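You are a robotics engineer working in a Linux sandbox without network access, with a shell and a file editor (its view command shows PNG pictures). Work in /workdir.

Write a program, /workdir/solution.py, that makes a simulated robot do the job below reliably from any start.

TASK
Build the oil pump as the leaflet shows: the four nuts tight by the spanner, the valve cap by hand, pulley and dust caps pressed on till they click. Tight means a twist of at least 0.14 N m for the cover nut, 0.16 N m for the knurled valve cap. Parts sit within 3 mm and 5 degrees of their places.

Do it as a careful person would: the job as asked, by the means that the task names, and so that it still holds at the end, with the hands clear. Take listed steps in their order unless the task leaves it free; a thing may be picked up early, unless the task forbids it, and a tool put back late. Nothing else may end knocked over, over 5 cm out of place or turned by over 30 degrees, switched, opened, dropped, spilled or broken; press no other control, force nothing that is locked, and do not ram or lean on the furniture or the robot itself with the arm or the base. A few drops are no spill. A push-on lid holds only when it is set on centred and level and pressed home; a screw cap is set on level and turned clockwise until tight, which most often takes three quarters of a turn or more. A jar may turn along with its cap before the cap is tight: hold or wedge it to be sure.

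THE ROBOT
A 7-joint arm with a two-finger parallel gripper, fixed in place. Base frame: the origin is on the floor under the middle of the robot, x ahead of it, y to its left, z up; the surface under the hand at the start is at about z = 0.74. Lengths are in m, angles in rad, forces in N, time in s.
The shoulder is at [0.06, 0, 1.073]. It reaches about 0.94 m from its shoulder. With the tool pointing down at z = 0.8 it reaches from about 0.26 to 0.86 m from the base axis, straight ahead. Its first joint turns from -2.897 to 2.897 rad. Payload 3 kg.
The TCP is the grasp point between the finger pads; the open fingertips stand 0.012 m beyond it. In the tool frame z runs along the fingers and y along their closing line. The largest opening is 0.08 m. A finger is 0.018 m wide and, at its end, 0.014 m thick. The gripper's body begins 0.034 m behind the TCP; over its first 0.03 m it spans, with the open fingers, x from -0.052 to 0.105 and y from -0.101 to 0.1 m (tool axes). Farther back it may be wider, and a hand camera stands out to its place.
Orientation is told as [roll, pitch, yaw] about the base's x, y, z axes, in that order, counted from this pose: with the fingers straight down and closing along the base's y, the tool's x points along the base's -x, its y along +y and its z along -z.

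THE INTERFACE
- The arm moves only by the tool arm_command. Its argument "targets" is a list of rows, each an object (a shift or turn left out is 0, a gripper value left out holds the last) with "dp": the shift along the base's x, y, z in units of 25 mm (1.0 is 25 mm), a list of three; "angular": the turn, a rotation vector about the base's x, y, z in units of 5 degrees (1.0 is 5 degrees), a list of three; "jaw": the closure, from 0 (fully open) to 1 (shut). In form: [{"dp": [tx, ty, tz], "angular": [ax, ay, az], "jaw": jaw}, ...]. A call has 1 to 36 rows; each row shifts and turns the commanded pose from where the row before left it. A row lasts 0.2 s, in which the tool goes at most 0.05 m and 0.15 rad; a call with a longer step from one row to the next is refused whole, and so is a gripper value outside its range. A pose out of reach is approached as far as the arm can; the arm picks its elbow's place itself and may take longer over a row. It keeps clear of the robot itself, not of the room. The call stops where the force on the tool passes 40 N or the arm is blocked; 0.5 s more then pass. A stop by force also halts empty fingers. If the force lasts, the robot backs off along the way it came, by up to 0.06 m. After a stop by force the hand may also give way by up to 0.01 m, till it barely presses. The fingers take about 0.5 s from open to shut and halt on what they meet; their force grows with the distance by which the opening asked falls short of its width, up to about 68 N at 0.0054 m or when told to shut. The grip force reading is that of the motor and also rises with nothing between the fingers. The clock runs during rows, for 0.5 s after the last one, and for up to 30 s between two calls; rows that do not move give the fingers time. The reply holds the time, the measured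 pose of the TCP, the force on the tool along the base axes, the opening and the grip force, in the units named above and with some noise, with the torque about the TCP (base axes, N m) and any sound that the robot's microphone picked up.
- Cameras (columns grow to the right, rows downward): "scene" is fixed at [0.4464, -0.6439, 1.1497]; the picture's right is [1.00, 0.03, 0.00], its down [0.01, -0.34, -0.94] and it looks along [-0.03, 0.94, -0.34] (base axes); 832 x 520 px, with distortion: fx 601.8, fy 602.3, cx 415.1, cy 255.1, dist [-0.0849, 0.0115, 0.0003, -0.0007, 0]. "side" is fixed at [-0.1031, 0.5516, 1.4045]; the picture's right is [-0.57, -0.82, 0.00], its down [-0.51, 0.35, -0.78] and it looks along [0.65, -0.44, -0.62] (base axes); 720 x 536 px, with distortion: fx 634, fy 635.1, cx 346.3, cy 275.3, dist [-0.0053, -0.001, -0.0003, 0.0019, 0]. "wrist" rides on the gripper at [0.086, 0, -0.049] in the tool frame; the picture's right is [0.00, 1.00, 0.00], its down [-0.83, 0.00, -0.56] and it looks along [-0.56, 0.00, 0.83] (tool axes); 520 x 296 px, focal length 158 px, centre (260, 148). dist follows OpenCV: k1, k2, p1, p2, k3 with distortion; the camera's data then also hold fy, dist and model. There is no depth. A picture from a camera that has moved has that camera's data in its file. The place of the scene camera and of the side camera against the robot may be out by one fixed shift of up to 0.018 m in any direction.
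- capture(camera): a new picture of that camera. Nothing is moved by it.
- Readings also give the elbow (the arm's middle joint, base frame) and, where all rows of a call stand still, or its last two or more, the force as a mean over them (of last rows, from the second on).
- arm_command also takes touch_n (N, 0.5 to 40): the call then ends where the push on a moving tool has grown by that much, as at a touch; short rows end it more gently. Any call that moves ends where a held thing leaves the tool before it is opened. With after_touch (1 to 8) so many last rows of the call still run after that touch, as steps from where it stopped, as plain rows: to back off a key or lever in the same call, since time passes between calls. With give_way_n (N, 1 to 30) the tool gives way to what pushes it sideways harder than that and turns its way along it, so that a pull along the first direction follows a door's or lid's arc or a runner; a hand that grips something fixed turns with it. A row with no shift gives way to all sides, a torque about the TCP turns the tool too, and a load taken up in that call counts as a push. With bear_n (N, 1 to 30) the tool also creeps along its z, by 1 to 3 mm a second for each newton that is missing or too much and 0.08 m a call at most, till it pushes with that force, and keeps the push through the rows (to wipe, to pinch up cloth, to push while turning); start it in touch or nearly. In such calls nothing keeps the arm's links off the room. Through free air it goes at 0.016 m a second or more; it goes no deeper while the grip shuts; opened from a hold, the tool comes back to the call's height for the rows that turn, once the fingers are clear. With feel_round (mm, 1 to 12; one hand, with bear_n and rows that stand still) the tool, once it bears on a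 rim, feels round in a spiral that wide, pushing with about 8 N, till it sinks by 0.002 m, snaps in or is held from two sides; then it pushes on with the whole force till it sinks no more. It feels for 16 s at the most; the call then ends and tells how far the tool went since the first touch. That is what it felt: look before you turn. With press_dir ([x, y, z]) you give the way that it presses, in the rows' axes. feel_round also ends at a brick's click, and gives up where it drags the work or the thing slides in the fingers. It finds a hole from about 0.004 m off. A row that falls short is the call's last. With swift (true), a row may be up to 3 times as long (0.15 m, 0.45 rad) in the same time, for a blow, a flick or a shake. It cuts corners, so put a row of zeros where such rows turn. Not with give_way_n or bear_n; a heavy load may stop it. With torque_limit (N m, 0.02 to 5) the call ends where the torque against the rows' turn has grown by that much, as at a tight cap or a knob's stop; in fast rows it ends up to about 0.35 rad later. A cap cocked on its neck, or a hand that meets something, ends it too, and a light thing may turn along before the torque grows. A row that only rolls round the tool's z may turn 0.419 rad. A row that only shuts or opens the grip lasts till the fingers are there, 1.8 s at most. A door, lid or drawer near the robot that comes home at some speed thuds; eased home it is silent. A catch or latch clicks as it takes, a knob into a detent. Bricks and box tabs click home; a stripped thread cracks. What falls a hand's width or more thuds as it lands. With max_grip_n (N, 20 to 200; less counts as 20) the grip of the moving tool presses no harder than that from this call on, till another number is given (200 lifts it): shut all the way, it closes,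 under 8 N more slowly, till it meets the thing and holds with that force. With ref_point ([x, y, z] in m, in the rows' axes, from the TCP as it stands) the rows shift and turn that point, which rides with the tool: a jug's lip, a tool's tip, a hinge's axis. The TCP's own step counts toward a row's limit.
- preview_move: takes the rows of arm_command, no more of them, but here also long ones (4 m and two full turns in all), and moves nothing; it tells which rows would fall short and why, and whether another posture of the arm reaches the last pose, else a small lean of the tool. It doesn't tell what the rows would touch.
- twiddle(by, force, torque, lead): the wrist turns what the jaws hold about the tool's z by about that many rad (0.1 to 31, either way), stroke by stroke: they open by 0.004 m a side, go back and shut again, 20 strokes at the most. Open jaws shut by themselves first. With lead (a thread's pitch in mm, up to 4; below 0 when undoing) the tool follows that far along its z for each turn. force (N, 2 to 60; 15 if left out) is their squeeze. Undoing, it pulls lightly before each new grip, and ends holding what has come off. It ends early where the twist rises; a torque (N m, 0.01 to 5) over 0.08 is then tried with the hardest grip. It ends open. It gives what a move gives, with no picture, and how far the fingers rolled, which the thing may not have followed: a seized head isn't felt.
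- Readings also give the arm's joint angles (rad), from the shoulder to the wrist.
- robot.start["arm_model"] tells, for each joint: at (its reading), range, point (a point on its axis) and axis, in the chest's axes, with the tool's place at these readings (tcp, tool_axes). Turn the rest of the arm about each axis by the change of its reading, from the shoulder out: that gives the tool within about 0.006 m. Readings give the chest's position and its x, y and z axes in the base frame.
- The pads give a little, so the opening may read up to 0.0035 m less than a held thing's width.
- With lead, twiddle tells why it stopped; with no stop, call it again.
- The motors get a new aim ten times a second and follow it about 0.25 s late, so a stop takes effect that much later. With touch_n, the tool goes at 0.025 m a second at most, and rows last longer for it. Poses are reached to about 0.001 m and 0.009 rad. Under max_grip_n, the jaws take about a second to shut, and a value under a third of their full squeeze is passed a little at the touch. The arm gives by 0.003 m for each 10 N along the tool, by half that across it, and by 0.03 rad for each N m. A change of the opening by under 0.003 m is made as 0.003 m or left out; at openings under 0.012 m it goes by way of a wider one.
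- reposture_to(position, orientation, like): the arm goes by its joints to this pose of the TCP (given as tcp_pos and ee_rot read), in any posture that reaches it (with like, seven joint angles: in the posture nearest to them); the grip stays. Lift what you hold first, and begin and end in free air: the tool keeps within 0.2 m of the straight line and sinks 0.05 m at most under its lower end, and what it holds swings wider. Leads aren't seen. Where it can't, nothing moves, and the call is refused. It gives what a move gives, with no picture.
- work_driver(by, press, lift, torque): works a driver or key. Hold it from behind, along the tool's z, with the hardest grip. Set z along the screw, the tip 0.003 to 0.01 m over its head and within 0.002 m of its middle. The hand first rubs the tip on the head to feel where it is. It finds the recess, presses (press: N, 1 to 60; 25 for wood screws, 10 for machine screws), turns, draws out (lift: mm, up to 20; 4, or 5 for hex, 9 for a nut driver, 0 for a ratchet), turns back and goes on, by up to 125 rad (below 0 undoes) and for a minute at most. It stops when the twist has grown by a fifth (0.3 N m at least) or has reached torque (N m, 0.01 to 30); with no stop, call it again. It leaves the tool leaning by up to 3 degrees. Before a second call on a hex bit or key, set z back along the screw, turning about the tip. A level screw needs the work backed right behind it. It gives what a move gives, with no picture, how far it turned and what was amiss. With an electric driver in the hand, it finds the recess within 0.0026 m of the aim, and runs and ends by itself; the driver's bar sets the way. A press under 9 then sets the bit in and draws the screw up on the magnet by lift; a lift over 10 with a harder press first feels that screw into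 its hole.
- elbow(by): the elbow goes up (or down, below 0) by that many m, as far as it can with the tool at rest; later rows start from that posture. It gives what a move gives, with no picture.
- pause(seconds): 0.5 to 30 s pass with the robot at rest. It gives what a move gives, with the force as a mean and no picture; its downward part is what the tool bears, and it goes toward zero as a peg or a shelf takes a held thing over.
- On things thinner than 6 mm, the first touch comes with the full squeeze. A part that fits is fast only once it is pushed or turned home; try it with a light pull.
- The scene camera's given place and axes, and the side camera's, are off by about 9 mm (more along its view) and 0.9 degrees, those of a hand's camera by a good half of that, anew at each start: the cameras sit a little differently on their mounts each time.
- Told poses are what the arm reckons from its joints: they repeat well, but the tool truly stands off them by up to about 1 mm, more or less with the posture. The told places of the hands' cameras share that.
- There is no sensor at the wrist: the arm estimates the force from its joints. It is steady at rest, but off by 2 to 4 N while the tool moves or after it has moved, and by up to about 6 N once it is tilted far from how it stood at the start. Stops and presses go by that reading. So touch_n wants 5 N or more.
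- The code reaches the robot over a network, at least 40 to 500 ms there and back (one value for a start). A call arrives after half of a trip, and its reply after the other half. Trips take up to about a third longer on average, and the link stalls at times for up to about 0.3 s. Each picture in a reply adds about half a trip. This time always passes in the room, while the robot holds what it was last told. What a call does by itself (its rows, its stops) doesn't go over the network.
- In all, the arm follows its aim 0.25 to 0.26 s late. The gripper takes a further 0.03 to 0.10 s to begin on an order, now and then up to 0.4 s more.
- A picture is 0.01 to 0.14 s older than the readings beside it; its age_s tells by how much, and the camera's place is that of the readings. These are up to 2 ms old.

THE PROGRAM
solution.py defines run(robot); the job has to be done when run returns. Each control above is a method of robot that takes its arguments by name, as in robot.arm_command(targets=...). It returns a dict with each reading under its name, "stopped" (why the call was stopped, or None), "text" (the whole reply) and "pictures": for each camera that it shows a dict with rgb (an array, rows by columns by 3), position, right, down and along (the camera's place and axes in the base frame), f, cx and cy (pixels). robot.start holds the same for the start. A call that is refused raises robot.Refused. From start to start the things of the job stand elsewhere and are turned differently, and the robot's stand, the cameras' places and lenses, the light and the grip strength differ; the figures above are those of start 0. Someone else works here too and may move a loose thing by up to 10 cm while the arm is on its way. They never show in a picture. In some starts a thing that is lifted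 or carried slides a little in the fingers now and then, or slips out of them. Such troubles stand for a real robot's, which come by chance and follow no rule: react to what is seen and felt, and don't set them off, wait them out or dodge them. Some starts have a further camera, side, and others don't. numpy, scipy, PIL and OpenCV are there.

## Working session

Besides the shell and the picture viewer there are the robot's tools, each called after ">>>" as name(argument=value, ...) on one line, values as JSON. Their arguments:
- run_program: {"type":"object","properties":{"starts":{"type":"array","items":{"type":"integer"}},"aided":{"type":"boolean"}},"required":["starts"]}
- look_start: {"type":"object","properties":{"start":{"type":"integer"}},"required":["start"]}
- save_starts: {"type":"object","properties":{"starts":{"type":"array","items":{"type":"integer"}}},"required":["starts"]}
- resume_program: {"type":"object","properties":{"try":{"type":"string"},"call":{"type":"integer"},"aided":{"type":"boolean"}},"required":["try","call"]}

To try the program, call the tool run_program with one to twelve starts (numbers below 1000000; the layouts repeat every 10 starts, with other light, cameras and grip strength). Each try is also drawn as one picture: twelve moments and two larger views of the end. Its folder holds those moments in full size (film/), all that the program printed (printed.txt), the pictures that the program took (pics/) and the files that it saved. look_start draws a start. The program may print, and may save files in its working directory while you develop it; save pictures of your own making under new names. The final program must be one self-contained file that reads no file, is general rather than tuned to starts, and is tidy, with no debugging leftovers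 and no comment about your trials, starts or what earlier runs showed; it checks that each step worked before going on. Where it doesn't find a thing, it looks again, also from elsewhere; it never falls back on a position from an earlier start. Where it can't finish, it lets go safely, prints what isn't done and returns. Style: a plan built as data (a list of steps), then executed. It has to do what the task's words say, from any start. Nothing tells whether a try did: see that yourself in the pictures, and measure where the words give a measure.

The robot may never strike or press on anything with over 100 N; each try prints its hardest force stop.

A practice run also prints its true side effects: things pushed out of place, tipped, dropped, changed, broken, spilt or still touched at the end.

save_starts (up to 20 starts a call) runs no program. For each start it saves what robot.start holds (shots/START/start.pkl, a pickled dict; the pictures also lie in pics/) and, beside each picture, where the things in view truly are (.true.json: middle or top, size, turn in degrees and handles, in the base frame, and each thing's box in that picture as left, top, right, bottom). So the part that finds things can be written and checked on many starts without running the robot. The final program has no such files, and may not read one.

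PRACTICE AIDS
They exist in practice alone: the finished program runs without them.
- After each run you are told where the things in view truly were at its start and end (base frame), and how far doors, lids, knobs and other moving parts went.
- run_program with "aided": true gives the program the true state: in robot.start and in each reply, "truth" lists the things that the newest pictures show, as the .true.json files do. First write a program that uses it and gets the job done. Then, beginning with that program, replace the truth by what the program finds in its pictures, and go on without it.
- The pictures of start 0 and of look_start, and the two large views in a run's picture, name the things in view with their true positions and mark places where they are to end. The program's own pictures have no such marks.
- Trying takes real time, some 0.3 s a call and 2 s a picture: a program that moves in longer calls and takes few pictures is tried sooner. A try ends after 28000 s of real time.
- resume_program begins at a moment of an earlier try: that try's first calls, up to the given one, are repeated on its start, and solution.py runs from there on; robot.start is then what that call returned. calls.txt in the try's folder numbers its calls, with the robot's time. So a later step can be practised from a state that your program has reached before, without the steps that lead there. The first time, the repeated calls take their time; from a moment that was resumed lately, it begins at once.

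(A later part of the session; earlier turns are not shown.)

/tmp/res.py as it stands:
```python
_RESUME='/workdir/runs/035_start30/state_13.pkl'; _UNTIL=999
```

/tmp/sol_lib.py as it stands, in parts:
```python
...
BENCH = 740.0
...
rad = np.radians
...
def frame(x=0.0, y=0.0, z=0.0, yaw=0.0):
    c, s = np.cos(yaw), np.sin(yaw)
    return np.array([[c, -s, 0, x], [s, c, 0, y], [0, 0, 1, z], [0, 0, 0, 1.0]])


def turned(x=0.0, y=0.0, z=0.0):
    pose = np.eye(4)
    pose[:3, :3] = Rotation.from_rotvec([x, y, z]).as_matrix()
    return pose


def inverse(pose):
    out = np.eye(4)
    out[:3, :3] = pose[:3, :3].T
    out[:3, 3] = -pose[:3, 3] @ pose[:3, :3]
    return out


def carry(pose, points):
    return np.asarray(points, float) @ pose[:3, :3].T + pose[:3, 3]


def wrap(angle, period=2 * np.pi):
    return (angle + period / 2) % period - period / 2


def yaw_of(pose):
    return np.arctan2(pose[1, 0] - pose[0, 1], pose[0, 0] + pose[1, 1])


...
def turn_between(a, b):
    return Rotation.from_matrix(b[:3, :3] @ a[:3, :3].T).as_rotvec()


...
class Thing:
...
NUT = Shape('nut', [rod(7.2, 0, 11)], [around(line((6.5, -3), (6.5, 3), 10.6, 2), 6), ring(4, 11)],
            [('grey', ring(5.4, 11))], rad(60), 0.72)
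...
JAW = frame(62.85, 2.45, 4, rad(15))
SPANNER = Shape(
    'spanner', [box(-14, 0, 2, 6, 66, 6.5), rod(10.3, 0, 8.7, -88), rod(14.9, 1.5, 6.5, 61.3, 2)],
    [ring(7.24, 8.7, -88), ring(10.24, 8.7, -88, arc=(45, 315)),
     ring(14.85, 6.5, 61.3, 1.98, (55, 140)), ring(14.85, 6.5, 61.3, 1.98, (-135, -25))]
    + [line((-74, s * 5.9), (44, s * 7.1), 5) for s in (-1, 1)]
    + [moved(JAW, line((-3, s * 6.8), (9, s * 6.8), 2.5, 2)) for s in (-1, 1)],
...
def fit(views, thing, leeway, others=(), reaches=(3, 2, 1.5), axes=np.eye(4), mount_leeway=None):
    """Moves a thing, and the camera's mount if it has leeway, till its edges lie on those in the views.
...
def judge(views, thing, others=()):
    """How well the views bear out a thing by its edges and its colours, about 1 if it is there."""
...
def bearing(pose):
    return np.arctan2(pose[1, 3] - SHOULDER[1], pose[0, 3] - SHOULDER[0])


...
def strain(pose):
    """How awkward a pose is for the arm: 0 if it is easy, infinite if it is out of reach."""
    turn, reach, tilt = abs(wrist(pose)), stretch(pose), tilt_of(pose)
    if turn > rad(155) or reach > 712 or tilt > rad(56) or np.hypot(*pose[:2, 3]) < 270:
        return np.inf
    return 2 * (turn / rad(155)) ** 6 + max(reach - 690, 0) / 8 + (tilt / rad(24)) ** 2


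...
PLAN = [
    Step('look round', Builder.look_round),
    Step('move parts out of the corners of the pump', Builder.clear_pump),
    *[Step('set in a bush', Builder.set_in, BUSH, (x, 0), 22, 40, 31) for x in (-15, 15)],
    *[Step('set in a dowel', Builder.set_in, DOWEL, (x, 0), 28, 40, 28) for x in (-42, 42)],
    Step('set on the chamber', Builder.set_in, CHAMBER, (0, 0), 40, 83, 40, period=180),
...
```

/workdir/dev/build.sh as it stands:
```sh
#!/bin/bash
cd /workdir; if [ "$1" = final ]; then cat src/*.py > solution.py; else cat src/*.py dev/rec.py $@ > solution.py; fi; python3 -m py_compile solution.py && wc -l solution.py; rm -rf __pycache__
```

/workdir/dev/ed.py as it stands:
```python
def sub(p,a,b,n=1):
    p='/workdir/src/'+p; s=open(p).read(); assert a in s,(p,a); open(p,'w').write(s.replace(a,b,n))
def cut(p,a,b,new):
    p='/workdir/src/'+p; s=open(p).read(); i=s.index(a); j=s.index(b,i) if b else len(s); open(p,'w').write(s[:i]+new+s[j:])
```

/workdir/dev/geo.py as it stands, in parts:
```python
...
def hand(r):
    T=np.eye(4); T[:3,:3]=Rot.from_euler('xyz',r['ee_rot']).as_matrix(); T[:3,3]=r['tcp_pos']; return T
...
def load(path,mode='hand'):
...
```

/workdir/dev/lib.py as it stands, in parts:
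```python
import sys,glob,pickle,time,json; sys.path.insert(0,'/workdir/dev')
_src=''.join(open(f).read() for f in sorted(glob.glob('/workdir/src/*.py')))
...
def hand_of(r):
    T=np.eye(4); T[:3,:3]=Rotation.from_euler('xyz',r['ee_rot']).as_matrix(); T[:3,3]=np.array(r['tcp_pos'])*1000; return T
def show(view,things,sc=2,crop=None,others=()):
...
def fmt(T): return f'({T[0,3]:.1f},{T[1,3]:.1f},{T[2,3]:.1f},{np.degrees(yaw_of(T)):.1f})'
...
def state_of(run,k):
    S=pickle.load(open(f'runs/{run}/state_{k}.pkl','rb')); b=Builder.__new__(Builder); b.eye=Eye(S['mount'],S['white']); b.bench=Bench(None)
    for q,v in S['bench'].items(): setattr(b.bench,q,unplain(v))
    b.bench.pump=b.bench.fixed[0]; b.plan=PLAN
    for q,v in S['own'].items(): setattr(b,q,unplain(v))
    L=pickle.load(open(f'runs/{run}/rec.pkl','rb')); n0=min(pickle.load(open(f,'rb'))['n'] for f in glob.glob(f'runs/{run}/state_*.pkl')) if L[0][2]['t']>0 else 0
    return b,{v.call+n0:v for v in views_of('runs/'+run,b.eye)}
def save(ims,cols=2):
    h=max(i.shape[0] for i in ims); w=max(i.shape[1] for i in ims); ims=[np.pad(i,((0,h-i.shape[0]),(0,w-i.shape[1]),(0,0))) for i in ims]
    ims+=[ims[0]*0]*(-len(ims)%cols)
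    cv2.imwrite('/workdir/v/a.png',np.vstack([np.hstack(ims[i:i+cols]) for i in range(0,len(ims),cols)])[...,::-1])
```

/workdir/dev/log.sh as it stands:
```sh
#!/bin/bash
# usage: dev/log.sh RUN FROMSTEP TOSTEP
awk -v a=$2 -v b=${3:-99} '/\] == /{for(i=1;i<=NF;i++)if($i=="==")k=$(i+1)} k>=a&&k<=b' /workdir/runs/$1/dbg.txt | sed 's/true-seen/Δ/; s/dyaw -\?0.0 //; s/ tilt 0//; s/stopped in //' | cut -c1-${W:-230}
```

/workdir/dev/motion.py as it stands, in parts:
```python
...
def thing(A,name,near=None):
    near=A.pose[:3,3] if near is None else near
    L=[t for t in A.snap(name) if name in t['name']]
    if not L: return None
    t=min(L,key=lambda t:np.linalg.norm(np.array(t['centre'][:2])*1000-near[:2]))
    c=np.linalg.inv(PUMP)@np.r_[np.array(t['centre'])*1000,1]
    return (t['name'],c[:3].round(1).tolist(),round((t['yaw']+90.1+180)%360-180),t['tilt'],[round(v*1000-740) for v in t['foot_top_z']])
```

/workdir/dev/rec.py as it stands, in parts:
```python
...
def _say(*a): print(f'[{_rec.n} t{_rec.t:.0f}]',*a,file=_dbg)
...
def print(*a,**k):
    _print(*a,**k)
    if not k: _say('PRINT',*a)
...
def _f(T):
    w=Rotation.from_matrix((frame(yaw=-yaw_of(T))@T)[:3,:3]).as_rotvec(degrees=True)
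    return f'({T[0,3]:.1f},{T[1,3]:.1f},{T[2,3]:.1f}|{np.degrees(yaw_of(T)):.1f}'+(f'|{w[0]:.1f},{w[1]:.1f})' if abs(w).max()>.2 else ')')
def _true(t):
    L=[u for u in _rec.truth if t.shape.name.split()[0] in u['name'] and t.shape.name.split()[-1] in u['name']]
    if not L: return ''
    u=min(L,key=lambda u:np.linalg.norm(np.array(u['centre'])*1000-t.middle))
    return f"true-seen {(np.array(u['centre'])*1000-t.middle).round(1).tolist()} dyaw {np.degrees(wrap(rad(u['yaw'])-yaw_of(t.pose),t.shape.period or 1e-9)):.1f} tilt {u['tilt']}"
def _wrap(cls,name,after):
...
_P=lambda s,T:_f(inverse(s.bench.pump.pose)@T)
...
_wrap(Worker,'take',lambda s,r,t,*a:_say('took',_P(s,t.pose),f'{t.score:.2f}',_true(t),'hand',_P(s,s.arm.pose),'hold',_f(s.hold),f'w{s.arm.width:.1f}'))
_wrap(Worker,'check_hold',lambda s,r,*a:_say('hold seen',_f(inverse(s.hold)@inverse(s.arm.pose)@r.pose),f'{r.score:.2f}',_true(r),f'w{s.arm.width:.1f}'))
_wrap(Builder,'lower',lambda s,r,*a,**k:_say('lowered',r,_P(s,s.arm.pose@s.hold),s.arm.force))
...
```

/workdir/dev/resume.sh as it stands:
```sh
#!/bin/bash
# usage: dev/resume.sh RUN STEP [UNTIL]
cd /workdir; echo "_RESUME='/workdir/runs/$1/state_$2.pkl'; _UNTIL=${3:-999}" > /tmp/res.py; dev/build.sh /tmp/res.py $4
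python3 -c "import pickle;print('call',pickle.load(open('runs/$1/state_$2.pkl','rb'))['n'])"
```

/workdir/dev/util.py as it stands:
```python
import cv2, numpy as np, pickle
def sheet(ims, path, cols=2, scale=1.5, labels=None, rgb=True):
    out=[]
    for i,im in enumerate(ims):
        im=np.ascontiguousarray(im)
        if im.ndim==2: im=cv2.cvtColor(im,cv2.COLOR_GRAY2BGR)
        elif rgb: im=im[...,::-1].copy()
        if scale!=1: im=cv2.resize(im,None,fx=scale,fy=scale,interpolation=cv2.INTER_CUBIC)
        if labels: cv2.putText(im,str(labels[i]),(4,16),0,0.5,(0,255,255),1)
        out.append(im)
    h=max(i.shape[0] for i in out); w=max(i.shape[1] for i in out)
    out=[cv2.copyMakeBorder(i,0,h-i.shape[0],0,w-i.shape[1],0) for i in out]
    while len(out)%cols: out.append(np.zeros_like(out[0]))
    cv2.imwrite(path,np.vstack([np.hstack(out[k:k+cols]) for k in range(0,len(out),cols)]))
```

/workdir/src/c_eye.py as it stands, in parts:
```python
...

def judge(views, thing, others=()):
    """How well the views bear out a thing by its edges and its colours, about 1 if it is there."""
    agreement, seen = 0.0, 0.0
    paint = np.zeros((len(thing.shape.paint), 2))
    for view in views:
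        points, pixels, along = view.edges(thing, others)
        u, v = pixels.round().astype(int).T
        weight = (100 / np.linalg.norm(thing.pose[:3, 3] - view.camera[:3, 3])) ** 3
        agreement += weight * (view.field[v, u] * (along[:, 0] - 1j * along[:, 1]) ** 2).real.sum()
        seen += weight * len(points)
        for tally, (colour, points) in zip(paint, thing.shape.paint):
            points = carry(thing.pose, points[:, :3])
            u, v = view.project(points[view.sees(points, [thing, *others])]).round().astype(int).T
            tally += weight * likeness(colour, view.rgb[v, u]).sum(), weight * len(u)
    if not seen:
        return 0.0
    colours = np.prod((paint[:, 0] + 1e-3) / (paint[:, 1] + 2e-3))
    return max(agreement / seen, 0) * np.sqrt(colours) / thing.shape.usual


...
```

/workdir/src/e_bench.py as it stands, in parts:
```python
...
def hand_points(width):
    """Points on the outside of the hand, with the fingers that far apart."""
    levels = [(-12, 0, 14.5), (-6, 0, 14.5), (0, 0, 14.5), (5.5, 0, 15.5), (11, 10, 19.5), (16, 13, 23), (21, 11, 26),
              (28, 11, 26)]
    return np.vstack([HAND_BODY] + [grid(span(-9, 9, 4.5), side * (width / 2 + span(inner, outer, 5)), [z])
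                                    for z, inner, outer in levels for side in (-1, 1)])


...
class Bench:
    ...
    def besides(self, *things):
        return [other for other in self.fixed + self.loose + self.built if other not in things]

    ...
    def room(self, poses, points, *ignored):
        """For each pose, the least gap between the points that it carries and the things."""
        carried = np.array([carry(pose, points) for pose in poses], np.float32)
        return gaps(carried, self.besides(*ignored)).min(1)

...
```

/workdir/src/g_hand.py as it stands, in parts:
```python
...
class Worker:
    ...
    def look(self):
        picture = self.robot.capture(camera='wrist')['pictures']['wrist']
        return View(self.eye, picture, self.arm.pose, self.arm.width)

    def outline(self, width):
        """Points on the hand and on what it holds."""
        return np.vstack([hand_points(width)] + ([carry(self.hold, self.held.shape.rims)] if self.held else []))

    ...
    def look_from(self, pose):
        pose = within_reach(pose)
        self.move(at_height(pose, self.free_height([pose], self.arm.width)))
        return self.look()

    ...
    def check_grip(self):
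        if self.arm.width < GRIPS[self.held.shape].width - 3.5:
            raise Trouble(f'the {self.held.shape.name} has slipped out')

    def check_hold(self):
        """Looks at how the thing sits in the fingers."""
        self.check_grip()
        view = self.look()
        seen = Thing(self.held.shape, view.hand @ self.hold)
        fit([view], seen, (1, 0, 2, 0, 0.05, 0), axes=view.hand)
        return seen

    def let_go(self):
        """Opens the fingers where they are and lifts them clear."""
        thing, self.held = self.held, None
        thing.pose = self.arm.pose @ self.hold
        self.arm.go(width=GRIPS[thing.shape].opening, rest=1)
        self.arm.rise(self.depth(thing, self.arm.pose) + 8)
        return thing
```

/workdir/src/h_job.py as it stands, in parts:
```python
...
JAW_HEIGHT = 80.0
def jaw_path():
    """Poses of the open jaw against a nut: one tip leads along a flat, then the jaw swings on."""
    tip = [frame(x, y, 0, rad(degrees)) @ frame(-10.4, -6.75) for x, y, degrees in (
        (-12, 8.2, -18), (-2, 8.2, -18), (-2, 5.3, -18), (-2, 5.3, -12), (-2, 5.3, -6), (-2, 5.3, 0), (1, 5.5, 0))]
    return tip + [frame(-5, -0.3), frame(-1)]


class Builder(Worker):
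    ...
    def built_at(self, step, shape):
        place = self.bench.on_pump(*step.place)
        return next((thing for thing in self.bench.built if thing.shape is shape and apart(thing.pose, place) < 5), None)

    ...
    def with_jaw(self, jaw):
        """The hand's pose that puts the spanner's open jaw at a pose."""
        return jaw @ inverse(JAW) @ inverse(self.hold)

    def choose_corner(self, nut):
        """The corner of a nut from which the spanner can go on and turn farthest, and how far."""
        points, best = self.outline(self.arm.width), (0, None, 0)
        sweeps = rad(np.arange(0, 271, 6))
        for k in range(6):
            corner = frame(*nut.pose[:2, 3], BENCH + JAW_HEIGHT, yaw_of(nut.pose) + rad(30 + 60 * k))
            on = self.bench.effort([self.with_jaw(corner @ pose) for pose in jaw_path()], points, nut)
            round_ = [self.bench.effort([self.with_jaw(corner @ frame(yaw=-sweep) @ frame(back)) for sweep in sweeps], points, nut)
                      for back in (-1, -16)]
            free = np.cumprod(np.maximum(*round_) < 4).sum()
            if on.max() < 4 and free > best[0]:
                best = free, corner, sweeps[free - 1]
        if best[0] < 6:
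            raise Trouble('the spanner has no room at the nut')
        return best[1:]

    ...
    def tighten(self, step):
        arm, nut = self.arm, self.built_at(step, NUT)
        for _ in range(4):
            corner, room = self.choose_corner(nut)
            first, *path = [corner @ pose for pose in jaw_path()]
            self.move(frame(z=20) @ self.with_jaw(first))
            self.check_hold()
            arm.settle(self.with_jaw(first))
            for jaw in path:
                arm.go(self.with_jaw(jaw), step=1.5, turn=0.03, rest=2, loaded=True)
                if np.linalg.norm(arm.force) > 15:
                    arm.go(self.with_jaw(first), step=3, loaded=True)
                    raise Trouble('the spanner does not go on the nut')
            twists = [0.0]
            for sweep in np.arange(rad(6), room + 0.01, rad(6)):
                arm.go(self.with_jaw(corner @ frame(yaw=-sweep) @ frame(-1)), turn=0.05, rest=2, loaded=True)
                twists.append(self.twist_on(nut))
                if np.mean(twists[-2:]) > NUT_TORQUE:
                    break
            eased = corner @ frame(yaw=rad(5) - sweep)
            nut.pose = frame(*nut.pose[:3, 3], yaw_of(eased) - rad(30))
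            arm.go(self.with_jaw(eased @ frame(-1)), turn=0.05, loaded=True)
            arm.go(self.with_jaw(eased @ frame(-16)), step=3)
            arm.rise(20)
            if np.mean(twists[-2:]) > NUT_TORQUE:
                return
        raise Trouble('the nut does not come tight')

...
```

View /workdir/runs/034_start30/film.png

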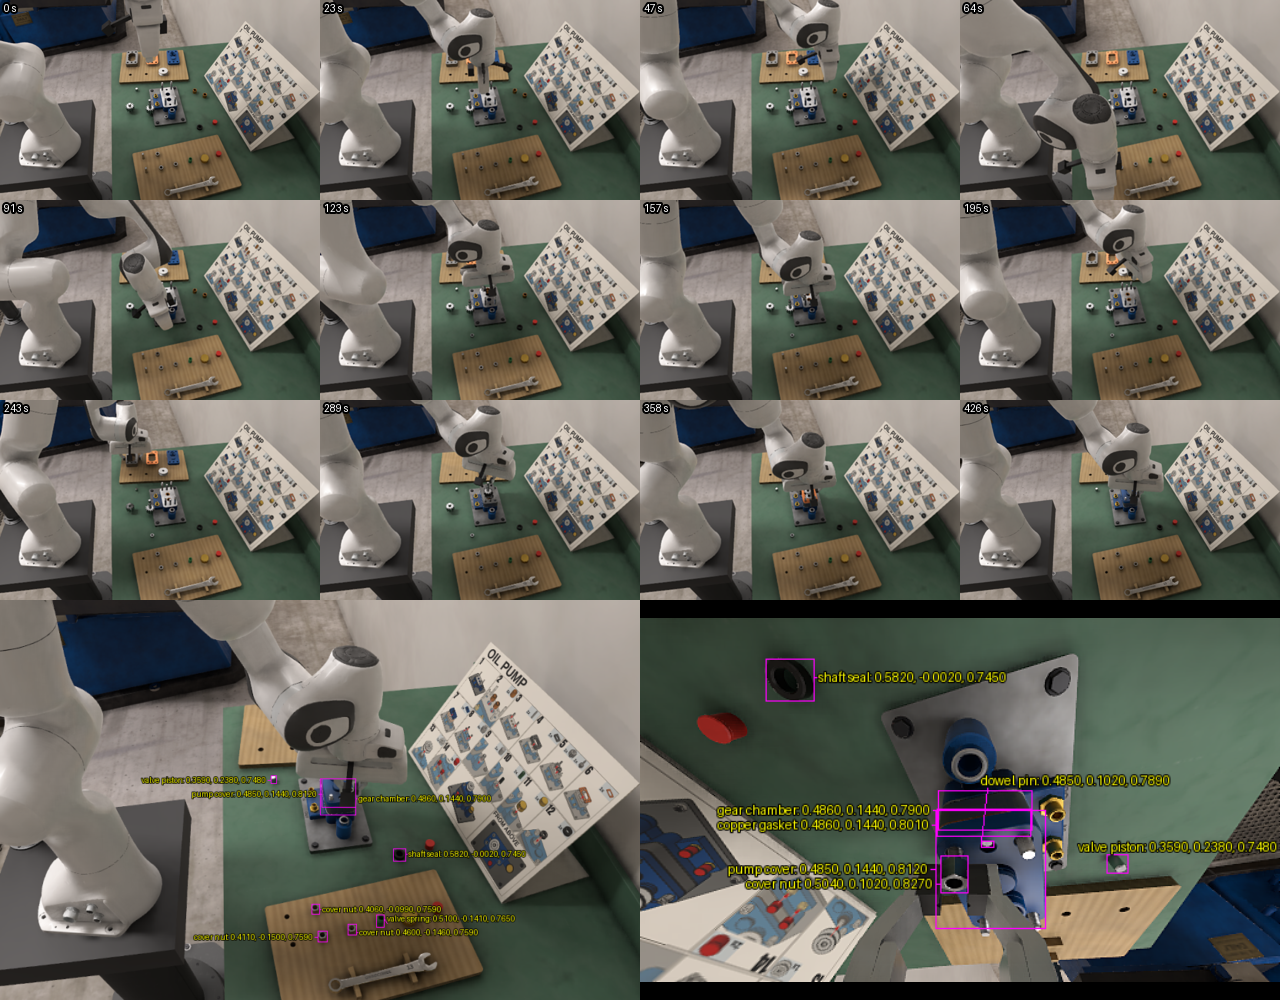

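```bash
cd /workdir && paste <(sed -n '1,300p' runs/034_start30/calls.txt) <(sed -n '1,300p' runs/035_start30/calls.txt) <(sed -n '1,300p' runs/036_start30/calls.txt) | awk 'NR%12==0 || (NR>183&&NR<212)'
```

```text
12 15.4 s capture	12 15.4 s capture	12 15.4 s capture
24 32.9 s capture	24 32.9 s capture	24 32.9 s capture
36 45.0 s capture	36 45.0 s capture	36 45.0 s capture
48 56.6 s capture	48 56.6 s capture	48 56.6 s capture
60 68.4 s capture	60 68.4 s capture	60 68.4 s capture
72 87.3 s arm_command	72 87.3 s arm_command	72 87.3 s arm_command
84 112.0 s arm_command	84 111.5 s arm_command	84 111.5 s arm_command
96 128.2 s arm_command	96 127.7 s arm_command	96 127.7 s arm_command
108 145.7 s arm_command	108 145.2 s arm_command	108 145.2 s arm_command
120 163.4 s arm_command	120 162.9 s arm_command	120 162.9 s arm_command
132 180.1 s capture	132 179.2 s capture	132 179.2 s capture
144 195.3 s capture	144 210.4 s capture	144 210.4 s capture
156 213.9 s arm_command	156 229.0 s arm_command	156 229.0 s arm_command
168 232.6 s arm_command	168 245.0 s arm_command	168 245.0 s arm_command
180 249.4 s capture	180 261.7 s capture	180 261.7 s capture
184 254.5 s arm_command	184 266.7 s arm_command	184 266.7 s arm_command
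185 259.7 s arm_command	185 268.1 s arm_command	185 268.1 s arm_command
186 261.0 s arm_command	186 269.4 s arm_command	186 269.4 s arm_command
187 262.1 s arm_command	187 270.4 s arm_command	187 270.4 s arm_command
188 265.2 s arm_command	188 273.6 s arm_command	188 273.6 s arm_command
189 265.4 s capture	189 273.7 s capture	189 273.7 s capture
190 266.8 s arm_command	190 275.1 s arm_command	190 275.1 s arm_command
191 267.0 s capture	191 275.3 s capture	191 275.3 s capture
192 268.4 s arm_command	192 276.7 s arm_command	192 276.7 s arm_command
193 268.6 s capture	193 276.9 s capture	193 276.9 s capture
194 269.6 s arm_command	194 278.0 s arm_command	194 278.0 s arm_command
195 272.7 s arm_command	195 281.1 s arm_command	195 281.1 s arm_command
196 272.9 s capture	196 281.2 s capture	196 281.2 s capture
197 274.1 s arm_command	197 282.5 s arm_command	197 282.5 s arm_command
198 276.2 s arm_command	198 284.6 s arm_command	198 284.6 s arm_command
199 277.5 s arm_command	199 285.9 s arm_command	199 285.9 s arm_command
200 278.4 s arm_command	200 286.7 s arm_command	200 286.7 s arm_command
201 280.5 s arm_command	201 288.8 s arm_command	201 288.8 s arm_command
202 280.7 s capture	202 289.0 s capture	202 289.0 s capture
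203 281.9 s arm_command	203 290.2 s arm_command	203 290.2 s arm_command
204 283.1 s arm_command	204 291.5 s arm_command	204 291.5 s arm_command
205 287.1 s arm_command	205 295.4 s arm_command	205 295.4 s arm_command
206 288.3 s arm_command	206 296.5 s arm_command	206 296.5 s arm_command
207 289.4 s arm_command	207 297.6 s arm_command	207 297.6 s arm_command
208 291.7 s arm_command	208 299.9 s arm_command	208 299.9 s arm_command
209 291.9 s capture	209 300.0 s capture	209 300.0 s capture
210 293.3 s arm_command	210 301.4 s arm_command	210 301.4 s arm_command
211 293.5 s capture	211 301.6 s capture	211 301.6 s capture
216 300.6 s capture	216 308.2 s capture	216 308.2 s capture
228 320.5 s arm_command	228 326.4 s arm_command	228 326.4 s arm_command
240 339.2 s capture	240 343.8 s capture	240 343.8 s capture
252 359.1 s arm_command	252 363.4 s arm_command	252 363.4 s arm_command
264 375.6 s arm_command	264 380.0 s arm_command	264 380.0 s arm_command
276 394.6 s capture	276 399.2 s capture	276 399.2 s capture
288 412.4 s arm_command	288 418.0 s arm_command	288 418.0 s arm_command
	300 436.0 s arm_command	300 436.0 s arm_command
```

```bash
cd /workdir
cat > dev/t19.py <<'EOF'
from lib import *
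b,V=state_of('036_start30',16)
b.arm=type('A',(),{'width':13.0})
print(fmt(b.hold), [(t.shape.name,fmt(inverse(b.bench.pump.pose)@t.pose)) for t in b.bench.built])
pts=b.outline(13.0); nH=len(hand_points(13.0))
for st in PLAN[16:17]:
    nut=b.built_at(st,NUT)
    for k in range(6):
        corner = frame(*nut.pose[:2, 3], BENCH + JAW_HEIGHT, yaw_of(nut.pose) + rad(30 + 60 * k))
        P=[b.with_jaw(corner@p) for p in jaw_path()]
        print(k,fmt(inverse(b.bench.pump.pose)@P[-1]),'strain',np.array([strain(p) for p in P]),'hand',b.bench.room(P,pts[:nH],nut),'tool',b.bench.room(P,pts[nH:],nut))
EOF
python3 dev/t19.py
```

```text
(0.2,0.0,-9.5,-0.0) [('bush', '(-15.0,0.0,22.0,30.0)'), ('bush', '(15.0,0.0,22.0,60.0)'), ('dowel', '(-42.0,0.0,28.0,-29.8)'), ('dowel', '(42.0,0.0,28.0,-14.9)'), ('chamber', '(0.0,-0.0,40.0,179.8)'), ('long gear', '(-15.0,0.0,27.0,-0.2)'), ('short gear', '(15.0,0.0,27.0,9.9)'), ('gasket', '(0.0,0.0,60.0,179.9)'), ('cover', '(-0.0,0.0,62.0,-0.4)'), ('nut', '(42.0,19.0,74.4,-165.1)'), ('nut', '(-42.0,-19.0,74.4,-89.6)'), ('nut', '(-42.0,19.0,74.4,-164.4)'), ('nut', '(42.0,-19.0,74.4,-134.2)')]
0 (96.1,53.2,85.8,-150.1) strain [0.   0.   0.   0.01 0.01 0.02 0.02 0.02 0.02] hand [10. 10. 10. 10. 10. 10. 10. 10. 10.] tool [ 7.24 -2.13 -2.33 -2.61 -2.86 -2.77 -0.06  4.29  7.91]
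1 (39.4,83.0,85.8,-90.1) strain [0.22 0.23 0.22 0.29 0.39 0.5  0.5  0.5  0.51] hand [10. 10. 10. 10. 10. 10. 10. 10. 10.] tool [ 7.24 -2.14 -2.34 -2.6  -2.85 -2.77 -0.06  4.29  7.49]
2 (-14.8,48.7,85.6,-30.1) strain [inf inf inf inf inf inf inf inf inf] hand [10.   10.   10.   10.    5.77 -1.48 -1.48 -1.48 -1.48] tool [ 4.74 -2.14 -2.34 -2.59 -2.85 -2.77 -0.35  2.59  4.88]
3 (-12.1,-15.3,85.5,29.9) strain [1.45 1.39 1.38 1.07 0.82 0.61 0.6  0.59 0.58] hand [ -5.17  -4.96  -5.27  -7.48  -7.4   -6.95  -9.59 -10.48 -10.48] tool [-11.3   -8.19  -8.64 -12.    -7.14  -6.    -4.5   -4.5   -5.66]
4 (44.6,-45.0,85.4,89.9) strain [0.04 0.04 0.04 0.02 0.01 0.01 0.01 0.01 0.01] hand [10.   10.   10.   10.   10.   10.   10.   10.    6.68] tool [-4.71 -5.25 -4.17 -2.6  -3.42 -4.92 -6.42 -4.64 -2.98]
5 (98.7,-10.8,85.6,149.9) strain [0. 0. 0. 0. 0. 0. 0. 0. 0.] hand [10. 10. 10. 10. 10. 10. 10. 10. 10.] tool [ 7.26 -2.12 -2.33 -2.61 -2.87 -2.78 -0.07  4.28  7.93]
```

```bash
cd /workdir && cat > /tmp/e.py <<'EOF'
import sys; sys.path.insert(0,'/workdir/dev')
from ed import *
sub('h_job.py',"""        points, best = self.outline(self.arm.width), (0, None, 0)
""","""        points, best = self.outline(self.arm.width), (0, None, 0)
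        x, y, _ = carry(inverse(self.hold @ JAW), points).T
        points = points[(x < 9) | (np.hypot(x, y) > 15)]
""")
EOF
python3 /tmp/e.py; dev/resume.sh 036_start30 16
```

```text
1528 solution.py
call 677
```

>>> resume_program(try="036_start30", call=677, aided=true)

```text
start 30: the program ran to its end; ended at 1139 s after 63 calls; force stops 0; side effects: pump spanner is still touched; picture: runs/037_start30/film.png
truly, at the start (base frame, m): bronze bush middle [0.61, 0.187, 0.749], turned 179.0 degrees; dowel pin middle [0.356, -0.103, 0.765], turned -85.0 degrees; bronze bush middle [0.646, 0.154, 0.749], turned -109.0 degrees; dowel pin middle [0.361, -0.155, 0.765], turned -85.0 degrees; shaft seal middle [0.582, -0.002, 0.745], turned -87.0 degrees; gear chamber middle [0.353, 0.446, 0.764], turned -96.0 degrees; copper gasket middle [0.452, 0.436, 0.767], turned -96.0 degrees; pump cover middle [0.557, 0.426, 0.764], turned -96.0 degrees; long-shaft gear middle [0.404, 0.104, 0.779], turned -151.0 degrees; short-shaft gear middle [0.325, 0.126, 0.763], turned 132.0 degrees; valve piston middle [0.359, 0.238, 0.748], turned -173.0 degrees; valve spring middle [0.51, -0.141, 0.765], turned -85.0 degrees; cover nut middle [0.406, -0.099, 0.759], turned -85.0 degrees; cover nut middle [0.411, -0.15, 0.759], turned -85.0 degrees; cover nut middle [0.462, 0.058, 0.755], turned 43.0 degrees; cover nut middle [0.46, -0.146, 0.759], turned -85.0 degrees
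truly, at the end (base frame, m): shaft seal middle [0.582, -0.002, 0.745], turned -87.0 degrees; gear chamber middle [0.485, 0.143, 0.79], turned -90.0 degrees; copper gasket middle [0.485, 0.144, 0.801], turned -90.0 degrees; pump cover middle [0.485, 0.144, 0.812], turned -90.0 degrees; long-shaft gear middle [0.404, 0.104, 0.779], turned -151.0 degrees; short-shaft gear middle [0.325, 0.126, 0.763], turned 132.0 degrees; valve piston middle [0.359, 0.238, 0.748], turned -173.0 degrees; valve spring middle [0.51, -0.142, 0.765], turned -85.0 degrees; cover nut middle [0.406, 0.0, 0.746], turned -164.0 degrees; cover nut middle [0.466, 0.102, 0.82], turned 75.0 degrees; cover nut middle [0.504, 0.102, 0.82], turned -107.0 degrees; cover nut middle [0.504, 0.186, 0.82], turned 165.0 degrees; knurled valve cap middle [0.56, -0.142, 0.762], turned -85.0 degrees; drive pulley middle [0.491, 0.322, 0.762], turned -96.0 degrees; dust cap middle [0.646, 0.01, 0.747], turned 29.0 degrees; dust cap middle [0.613, -0.132, 0.761], turned -85.0 degrees
tighten a nut: the spanner does not go on the nut
tighten a nut: the spanner does not go on the nut
tighten a nut: the spanner does not go on the nut
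tighten a nut: the spanner does not go on the nut
tighten a nut: the spanner does not go on the nut
not done: tighten a nut, tighten a nut, tighten a nut, tighten a nut, put the spanner back, set in the piston, set in the spring, screw on the valve cap, set in the shaft seal, press on the pulley, press on a dust cap, press on a dust cap
```

```bash
cd /workdir; dev/log.sh 037_start30 16
```

```text
[677 t0] == 16 tighten a nut (42, 19) cpu 0
[677 t0] corner (42.0,19.0,80.1|-75.1) 156.0 
[679 t1030] hold seen (1.4,0.0,1.1|0.0|0.0,-0.3) 0.74  w12.9
[690 t1051] PRINT tighten a nut: the spanner does not go on the nut
[690 t1051] corner (42.0,19.0,80.1|-75.1) 156.0 Δ [0.3, -0.1, 0.2] dyaw 1.1
[692 t1053] hold seen (1.5,0.0,0.5|-0.0|-0.0,-0.4) 0.72  w12.9
[703 t1074] PRINT tighten a nut: the spanner does not go on the nut
[703 t1074] corner (42.0,19.0,80.1|-75.1) 156.0 Δ [0.3, -0.1, 0.2] dyaw 16.1
[705 t1076] hold seen (0.4,0.0,0.3|-0.0) 0.70  w12.9
[715 t1095] PRINT tighten a nut: the spanner does not go on the nut
[715 t1095] corner (42.0,19.0,80.1|-75.1) 156.0 Δ [0.3, -0.1, 0.2] dyaw 23.1
[717 t1097] hold seen (0.2,0.0,-0.0|-0.0|-0.0,-0.4) 0.67  w12.9
[728 t1118] PRINT tighten a nut: the spanner does not go on the nut
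[728 t1118] corner (42.0,19.0,80.1|-75.1) 156.0 Δ [0.3, -0.1, 0.2] dyaw 27.1
[730 t1120] hold seen (0.4,-0.0,0.4|-0.0) 0.62  w12.9
[739 t1138] PRINT tighten a nut: the spanner does not go on the nut
[739 t1138] PRINT not done: tighten a nut, tighten a nut, tighten a nut, tighten a nut, put the spanner back, set in the piston, set in the spring, screw on the valve cap, set in the shaft seal, press on the pulley, press on a dus
[740 t1139] end real 133
```

```bash
cd /workdir && cat > dev/t20.py <<'EOF'
from lib import *
run=sys.argv[1]; a,z=map(int,sys.argv[3:5])
b,V=state_of(run,int(sys.argv[2]))
L=pickle.load(open(f'runs/{run}/rec.pkl','rb')); n0=min(pickle.load(open(f,'rb'))['n'] for f in glob.glob(f'runs/{run}/state_*.pkl')) if L[0][2]['t']>0 else 0
nut=b.built_at(PLAN[int(sys.argv[2])],NUT); k=int(sys.argv[5])
for i,(n,kw,r) in enumerate(L):
    if a<=i+n0<=z and 'tcp_pos' in r:
        H=hand_of(r); J=H@b.hold@JAW; C=frame(*nut.pose[:2,3],BENCH,yaw_of(nut.pose)+rad(30+60*k))
        R=C[:3,:3].T
        print(i+n0,'jaw',fmt(inverse(C)@J),'tip',carry(inverse(C)@J,[10.4,6.75,0]),'F',R@np.array(r.get('mean force',r['contact_force'])),'T',np.array(r['torque']))
ims=[show(v,[Thing(SPANNER,v.hand@b.hold)],2) for c,v in V.items() if a<=c<=z]
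if ims: save(ims[:2],1)
EOF
python3 dev/t20.py 037_start30 16 677 703 1
```

```text
677 jaw (21.3,331.5,44.7,-175.1) tip [ 11.53 323.88  44.73] F [-1.17  1.04 -1.5 ] T [-0.3   0.32 -0.01]
678 jaw (-25.0,4.4,99.8,-18.3) tip [-13.01   7.5   99.88] F [-1.66  0.75  0.2 ] T [-0.17  0.25 -0.02]
680 jaw (-24.6,5.1,80.1,-17.8) tip [-12.61   8.37  80.05] F [-1.63 -0.29 -0.1 ] T [-0.42  0.19 -0.08]
681 jaw (-24.6,4.8,79.6,-17.8) tip [-12.59   8.05  79.55] F [-0.84  0.74  0.1 ] T [-0.08  0.07 -0.06]
682 jaw (-23.6,5.3,80.3,-17.8) tip [-11.64   8.53  80.25] F [-0.28  0.49 -1.3 ] T [-0.16  0.1  -0.05]
683 jaw (-24.5,4.7,80.2,-18.4) tip [-12.52   7.81  80.32] F [-0.72  1.95 -0.2 ] T [-0.03  0.24 -0.06]
684 jaw (-14.8,5.2,80.6,-18.2) tip [-2.77  8.34 80.55] F [-4.71 -0.64 -0.41] T [-0.27  0.29  0.03]
685 jaw (-14.9,5.0,80.5,-17.7) tip [-2.92  8.22 80.45] F [-5.97  5.55 -1.22] T [-0.19  0.21  0.28]
686 jaw (-15.1,3.5,80.3,-12.2) tip [-3.51  7.87 80.29] F [-7.65  7.37 -0.42] T [-0.1   0.16  0.14]
687 jaw (-15.4,1.8,80.8,-6.2) tip [-4.38  7.36 80.8 ] F [-6.98  5.14 -0.4 ] T [-0.13  0.07  0.09]
688 jaw (-15.5,0.1,80.9,-0.1) tip [-5.1   6.8  80.85] F [-8.73  5.33 -1.28] T [ 0.01 -0.09  0.07]
689 jaw (-15.1,0.2,81.2,-0.0) tip [-4.69  6.96 81.07] F [-16.4    4.37  -2.19] T [-0.26 -0.17  0.01]
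690 jaw (-24.3,4.9,80.5,-18.0) tip [-12.28   8.13  80.48] F [-1.77 -0.05 -0.6 ] T [-0.4   0.12 -0.04]
691 jaw (-24.4,4.8,100.3,-18.0) tip [-12.43   7.96 100.28] F [-0.5   0.86  0.6 ] T [-0.21  0.14  0.06]
693 jaw (-24.4,4.7,80.2,-17.9) tip [-12.43   7.93  80.18] F [-1.15  2.69  0.1 ] T [0.06 0.21 0.08]
694 jaw (-24.2,5.0,79.8,-17.9) tip [-12.23   8.21  79.84] F [-1.38  0.26  0.1 ] T [-0.11  0.15 -0.01]
695 jaw (-23.8,4.8,80.4,-17.9) tip [-11.87   8.01  80.44] F [-1.15  2.27 -1.  ] T [-0.09  0.19  0.07]
696 jaw (-23.9,4.7,80.1,-17.9) tip [-11.9    7.92  80.14] F [-1.51  2.47 -1.  ] T [ 0.01  0.24 -0.15]
697 jaw (-14.3,5.1,79.9,-18.3) tip [-2.29  8.25 79.87] F [-1.78  1.66 -0.89] T [-0.05  0.33 -0.18]
698 jaw (-14.2,4.9,79.8,-17.7) tip [-2.2   8.13 79.75] F [-3.11  7.36 -0.52] T [-0.09  0.25  0.24]
699 jaw (-14.5,2.9,80.1,-12.0) tip [-2.93  7.38 80.05] F [-4.25  7.68 -2.63] T [-0.03  0.06  0.11]
700 jaw (-14.8,1.7,80.2,-6.0) tip [-3.79  7.32 80.16] F [-7.57  6.43 -3.31] T [-0.07  0.    0.14]
701 jaw (-14.6,0.1,80.7,0.1) tip [-4.26  6.89 80.62] F [-7.38  5.19 -0.82] T [-0.15  0.05  0.23]
702 jaw (-14.6,-0.0,80.6,0.0) tip [-4.16  6.7  80.44] F [-16.88   4.96  -2.13] T [-0.15 -0.07  0.08]
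703 jaw (-24.3,3.5,80.1,-18.3) tip [-12.32   6.66  80.09] F [-0.9   1.28 -0.9 ] T [-0.16  0.21  0.04]
```

View /workdir/v/a.png

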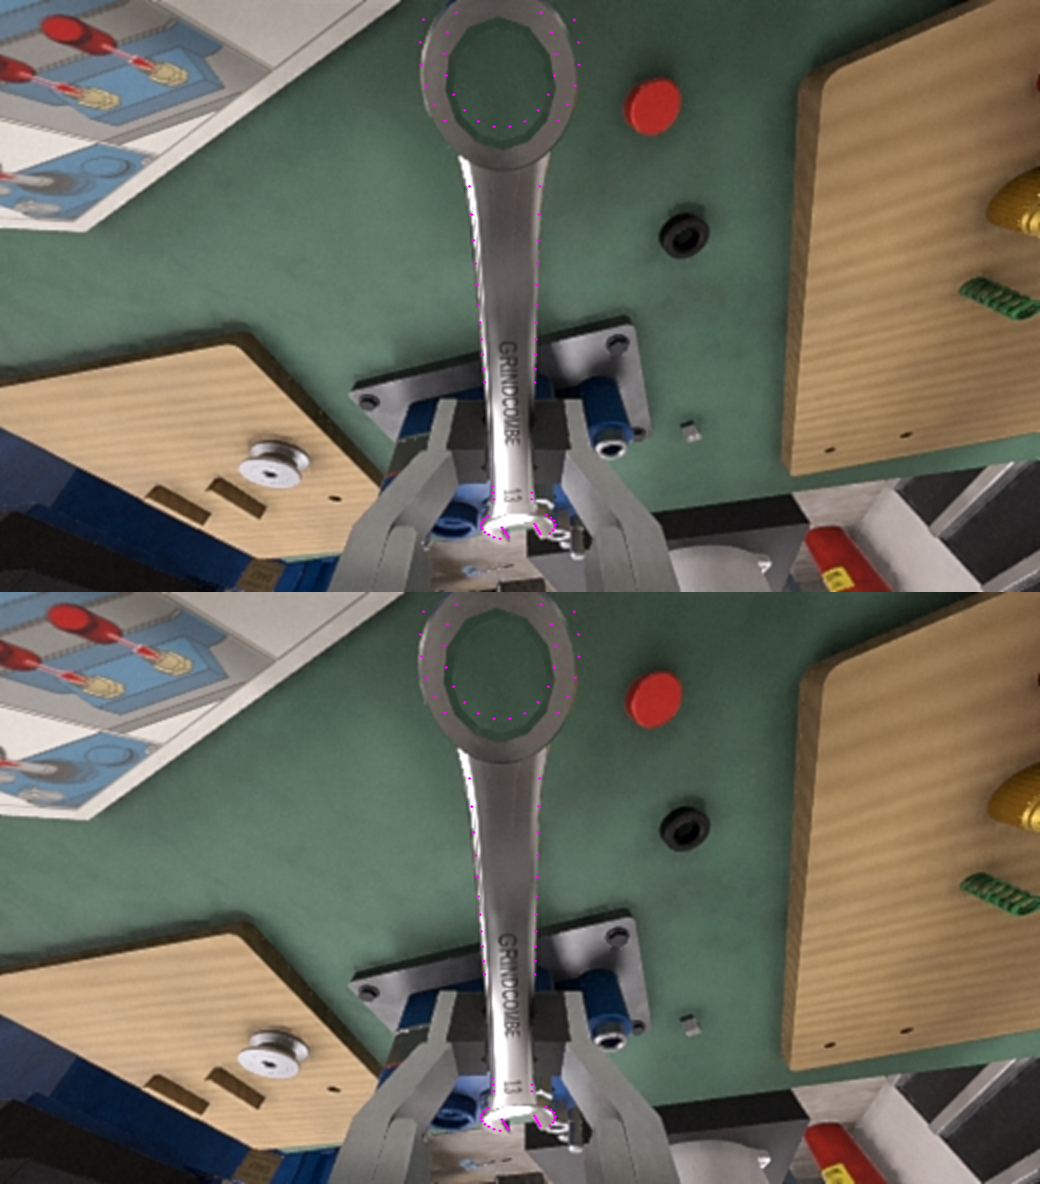

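```bash
cd /workdir && cat > dev/t21.py <<'EOF'
from lib import *
import itertools
b,V=state_of('037_start30',16)
ims=[]
for c,v in list(V.items())[:5]:
    t0=time.time()
    G=[Thing(SPANNER,v.hand@frame(x,0,z)@turned(y=p)@b.hold) for x in range(-6,7,2) for z in (0,-3) for p in rad(np.arange(-6,7,2))]
    G.sort(key=lambda g:-judge([v],g))
    R=[fit([v],g,(2,0.3,2,0.01,0.05,0.01),axes=v.hand,reaches=(5,3,2,1.5)) for g in G[:4]]
    for g in R:
        H=inverse(v.hand)@g.pose; print(c,(H[:3,3]).round(1),np.degrees(turn_between(b.hold,H)).round(1),'jaw',(H@JAW)[:3,3]-(b.hold@JAW)[:3,3],round(g.score,2))
    print(time.time()-t0)
    ims.append(show(v,[max(R,key=lambda g:g.score)],3)[:,560:960])
save(ims[:3],3)
EOF
python3 dev/t21.py
```

```text
679 [ 2.9  0.2 -8.7] [-0.1 -0.3  0.1] jaw [2.69 0.33 1.07] 0.85
679 [ 2.9  0.2 -8.7] [-0.1 -0.3  0.1] jaw [2.69 0.33 1.08] 0.85
679 [ 6.   0.1 -9.6] [-0.3 -0.   0.1] jaw [ 5.8   0.26 -0.02] 0.57
679 [-2.9  0.2 -8.7] [ 0.1 -2.5  0.3] jaw [-3.3   0.56  3.51] 0.57
0.10466480255126953
692 [ 2.9  0.2 -8.5] [0.1 0.  0.3] jaw [2.69 0.47 1.04] 0.93
692 [ 2.9  0.2 -8.5] [ 0.1 -0.   0.3] jaw [2.69 0.48 1.05] 0.92
692 [  2.2  -0.  -13.6] [0.2 3.7 0.1] jaw [ 2.11  0.08 -8.16] 0.8
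692 [ 6.   0.  -9.2] [-0.4  0.6  0.1] jaw [ 5.86  0.13 -0.39] 0.63
0.1056525707244873
705 [  4.9   0.2 -12.7] [-0.2 -2.7  0.5] jaw [ 4.38  0.8  -0.29] 0.75
705 [  2.7   0.2 -10.7] [-0.2 -1.3  0.4] jaw [2.41 0.66 0.27] 0.74
705 [ 2.8  0.2 -8.7] [-0.1  0.3  0.6] jaw [2.59 0.81 0.43] 0.93
705 [ 2.   0.1 -9.5] [-0.1 -0.6  0.6] jaw [1.71 0.81 0.72] 0.78
0.1034247875213623
717 [  4.9   0.3 -12.7] [-0.2 -2.7  0.5] jaw [ 4.4   0.77 -0.24] 0.7
717 [  2.8   0.3 -10.8] [-0.2 -1.5  0.3] jaw [2.44 0.65 0.32] 0.7
717 [ 2.   0.2 -9.4] [-0.1 -0.6  0.6] jaw [1.7  0.83 0.77] 0.79
717 [ 2.8  0.2 -8.7] [-0.   0.4  0.6] jaw [2.64 0.78 0.42] 0.87
0.1036078929901123
730 [  2.9   0.2 -10.9] [-0.3 -0.9  0.2] jaw [ 2.64  0.47 -0.37] 0.69
730 [  4.9   0.2 -12.7] [-0.3 -2.2  0.4] jaw [ 4.44  0.69 -0.85] 0.7
730 [ 2.8  0.2 -8.6] [-0.   0.8  0.6] jaw [2.6  0.84 0.11] 0.88
730 [ 2.   0.1 -9.6] [-0.2 -0.4  0.6] jaw [1.72 0.76 0.34] 0.69
0.10431075096130371
```

View /workdir/v/a.png

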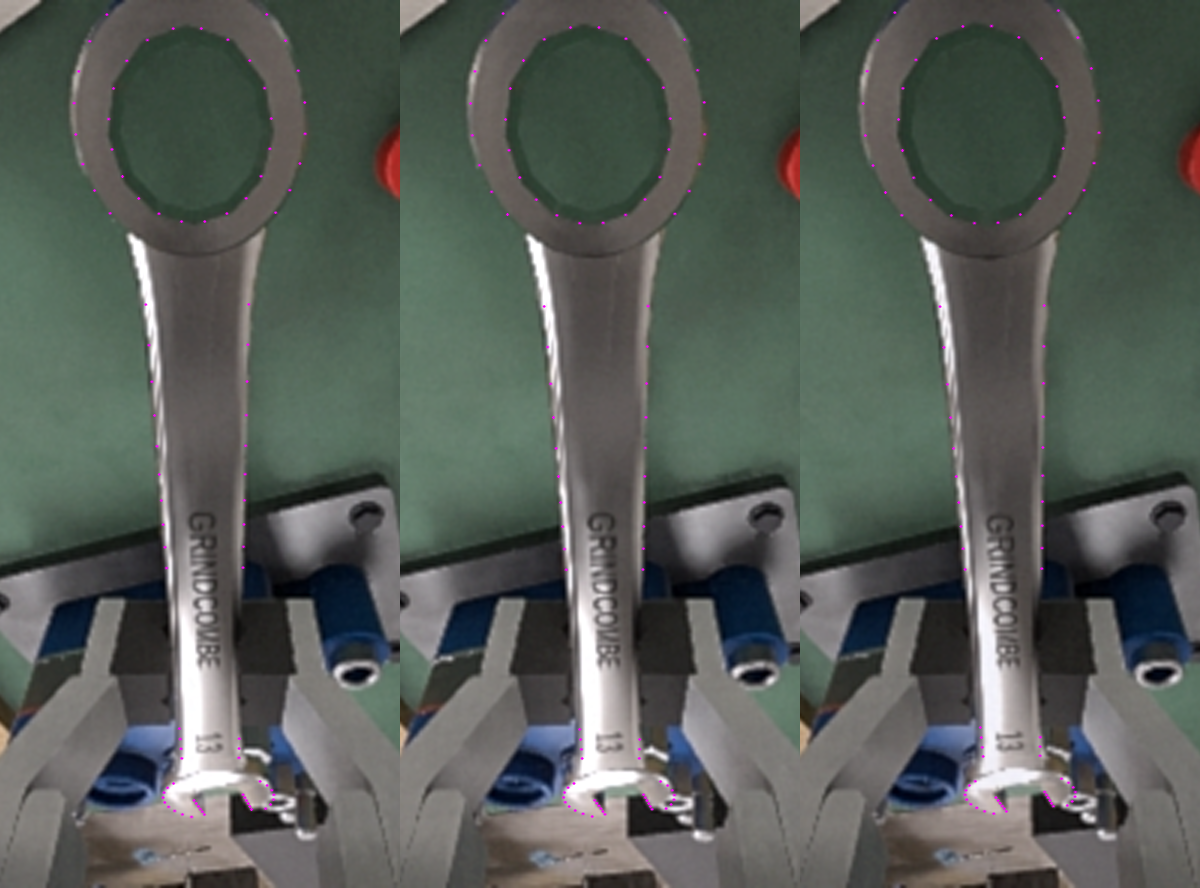

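```bash
cd /workdir && cat > /tmp/e.py <<'EOF'
import sys; sys.path.insert(0,'/workdir/dev')
from ed import *
cut('g_hand.py',"    def check_hold(self):","    def let_go",'''    def check_hold(self):
        """Looks at how the thing sits in the fingers, and takes note if it has slid."""
        self.check_grip()
        view, shape = self.look(), self.held.shape
        guesses = [Thing(shape, view.hand @ frame(x, 0, z) @ turned(y=pitch) @ self.hold)
                   for x in range(-8, 9, 2) for z in (0, -3) for pitch in rad(np.arange(-10, 11, 2))]
        seen = best_fit([view], guesses, (2, 0.3, 2, 0.01, 0.05, 0.01), axes=view.hand)
        if shape is SPANNER and seen.score > 0.6:
            self.hold = inverse(view.hand) @ seen.pose
        return seen

''')
sub('c_eye.py','''def judge(views''','''def best_fit(views, guesses, leeway, others=(), **options):
    """The best of the fits from the most promising guesses."""
    guesses = sorted(guesses, key=lambda thing: -judge(views, thing, others))[:6]
    return max((fit(views, thing, leeway, others, (4, 3, 2, 1.5), **options) for thing in guesses),
               key=lambda thing: thing.score)


def judge(views''')
sub('h_job.py','''    def choose_corner(self, nut):''','''    def sight_nut(self, nut):
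        """Looks past the spanner at how a nut is turned."""
        view = self.look_from(frame(*nut.pose[:2, 3], nut.pose[2, 3] + 55, bearing(nut.pose)) @ frame(75, 35))
        guesses = [Thing(NUT, nut.pose @ frame(yaw=rad(degrees))) for degrees in range(0, 60, 10)]
        seen = best_fit([view], guesses, (0.5, 0.5, 0.5, 0, 0, 0.2), self.bench.besides(nut))
        if seen.score > 0.5:
            nut.pose = frame(*nut.pose[:3, 3], yaw_of(seen.pose))
        return seen

    def choose_corner(self, nut):''')
sub('h_job.py','''            corner, room = self.choose_corner(nut)
''','''            self.sight_nut(nut)
            corner, room = self.choose_corner(nut)
''')
s=open('/workdir/dev/rec.py').read()
i=s.index("_wrap(Worker,'check_hold'"); j=s.index('\n',i)
s=s[:i]+'''def _truehand(s,t):
    L=[u for u in _rec.truth if t.shape.name.split()[0] in u['name'] and t.shape.name.split()[-1] in u['name']]
    if not L: return ''
    u=min(L,key=lambda u:np.linalg.norm(np.array(u['centre'])*1000-t.middle)); e=Thing(t.shape,s.arm.pose@s.hold)
    return f"TRUE in hand {(s.arm.pose[:3,:3].T@(np.array(u['centre'])*1000-e.middle)).round(1).tolist()} dyaw {np.degrees(wrap(rad(u['yaw'])-yaw_of(e.pose),t.shape.period or 1e-9)):.1f} tilt {u['tilt']}"
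def _hs(s,r):
    e=Thing(r.shape,s.arm.pose@s.hold); R=s.arm.pose[:3,:3].T
    _say('hold seen',(R@(r.middle-e.middle)).round(1).tolist(),np.degrees(R@turn_between(e.pose,r.pose)).round(1).tolist(),f'{r.score:.2f}',_truehand(s,r),f'w{s.arm.width:.1f}',_f(s.hold) if r.shape is SPANNER else '')
_wrap(Worker,'check_hold',_hs)
_wrap(Builder,'sight_nut',lambda s,r,*a:_say('nut',_P(s,r.pose),f'{r.score:.2f}',_true(r)))'''+s[j:]
open('/workdir/dev/rec.py','w').write(s)
EOF
python3 /tmp/e.py; dev/resume.sh 036_start30 16
```

```text
1557 solution.py
call 677
```

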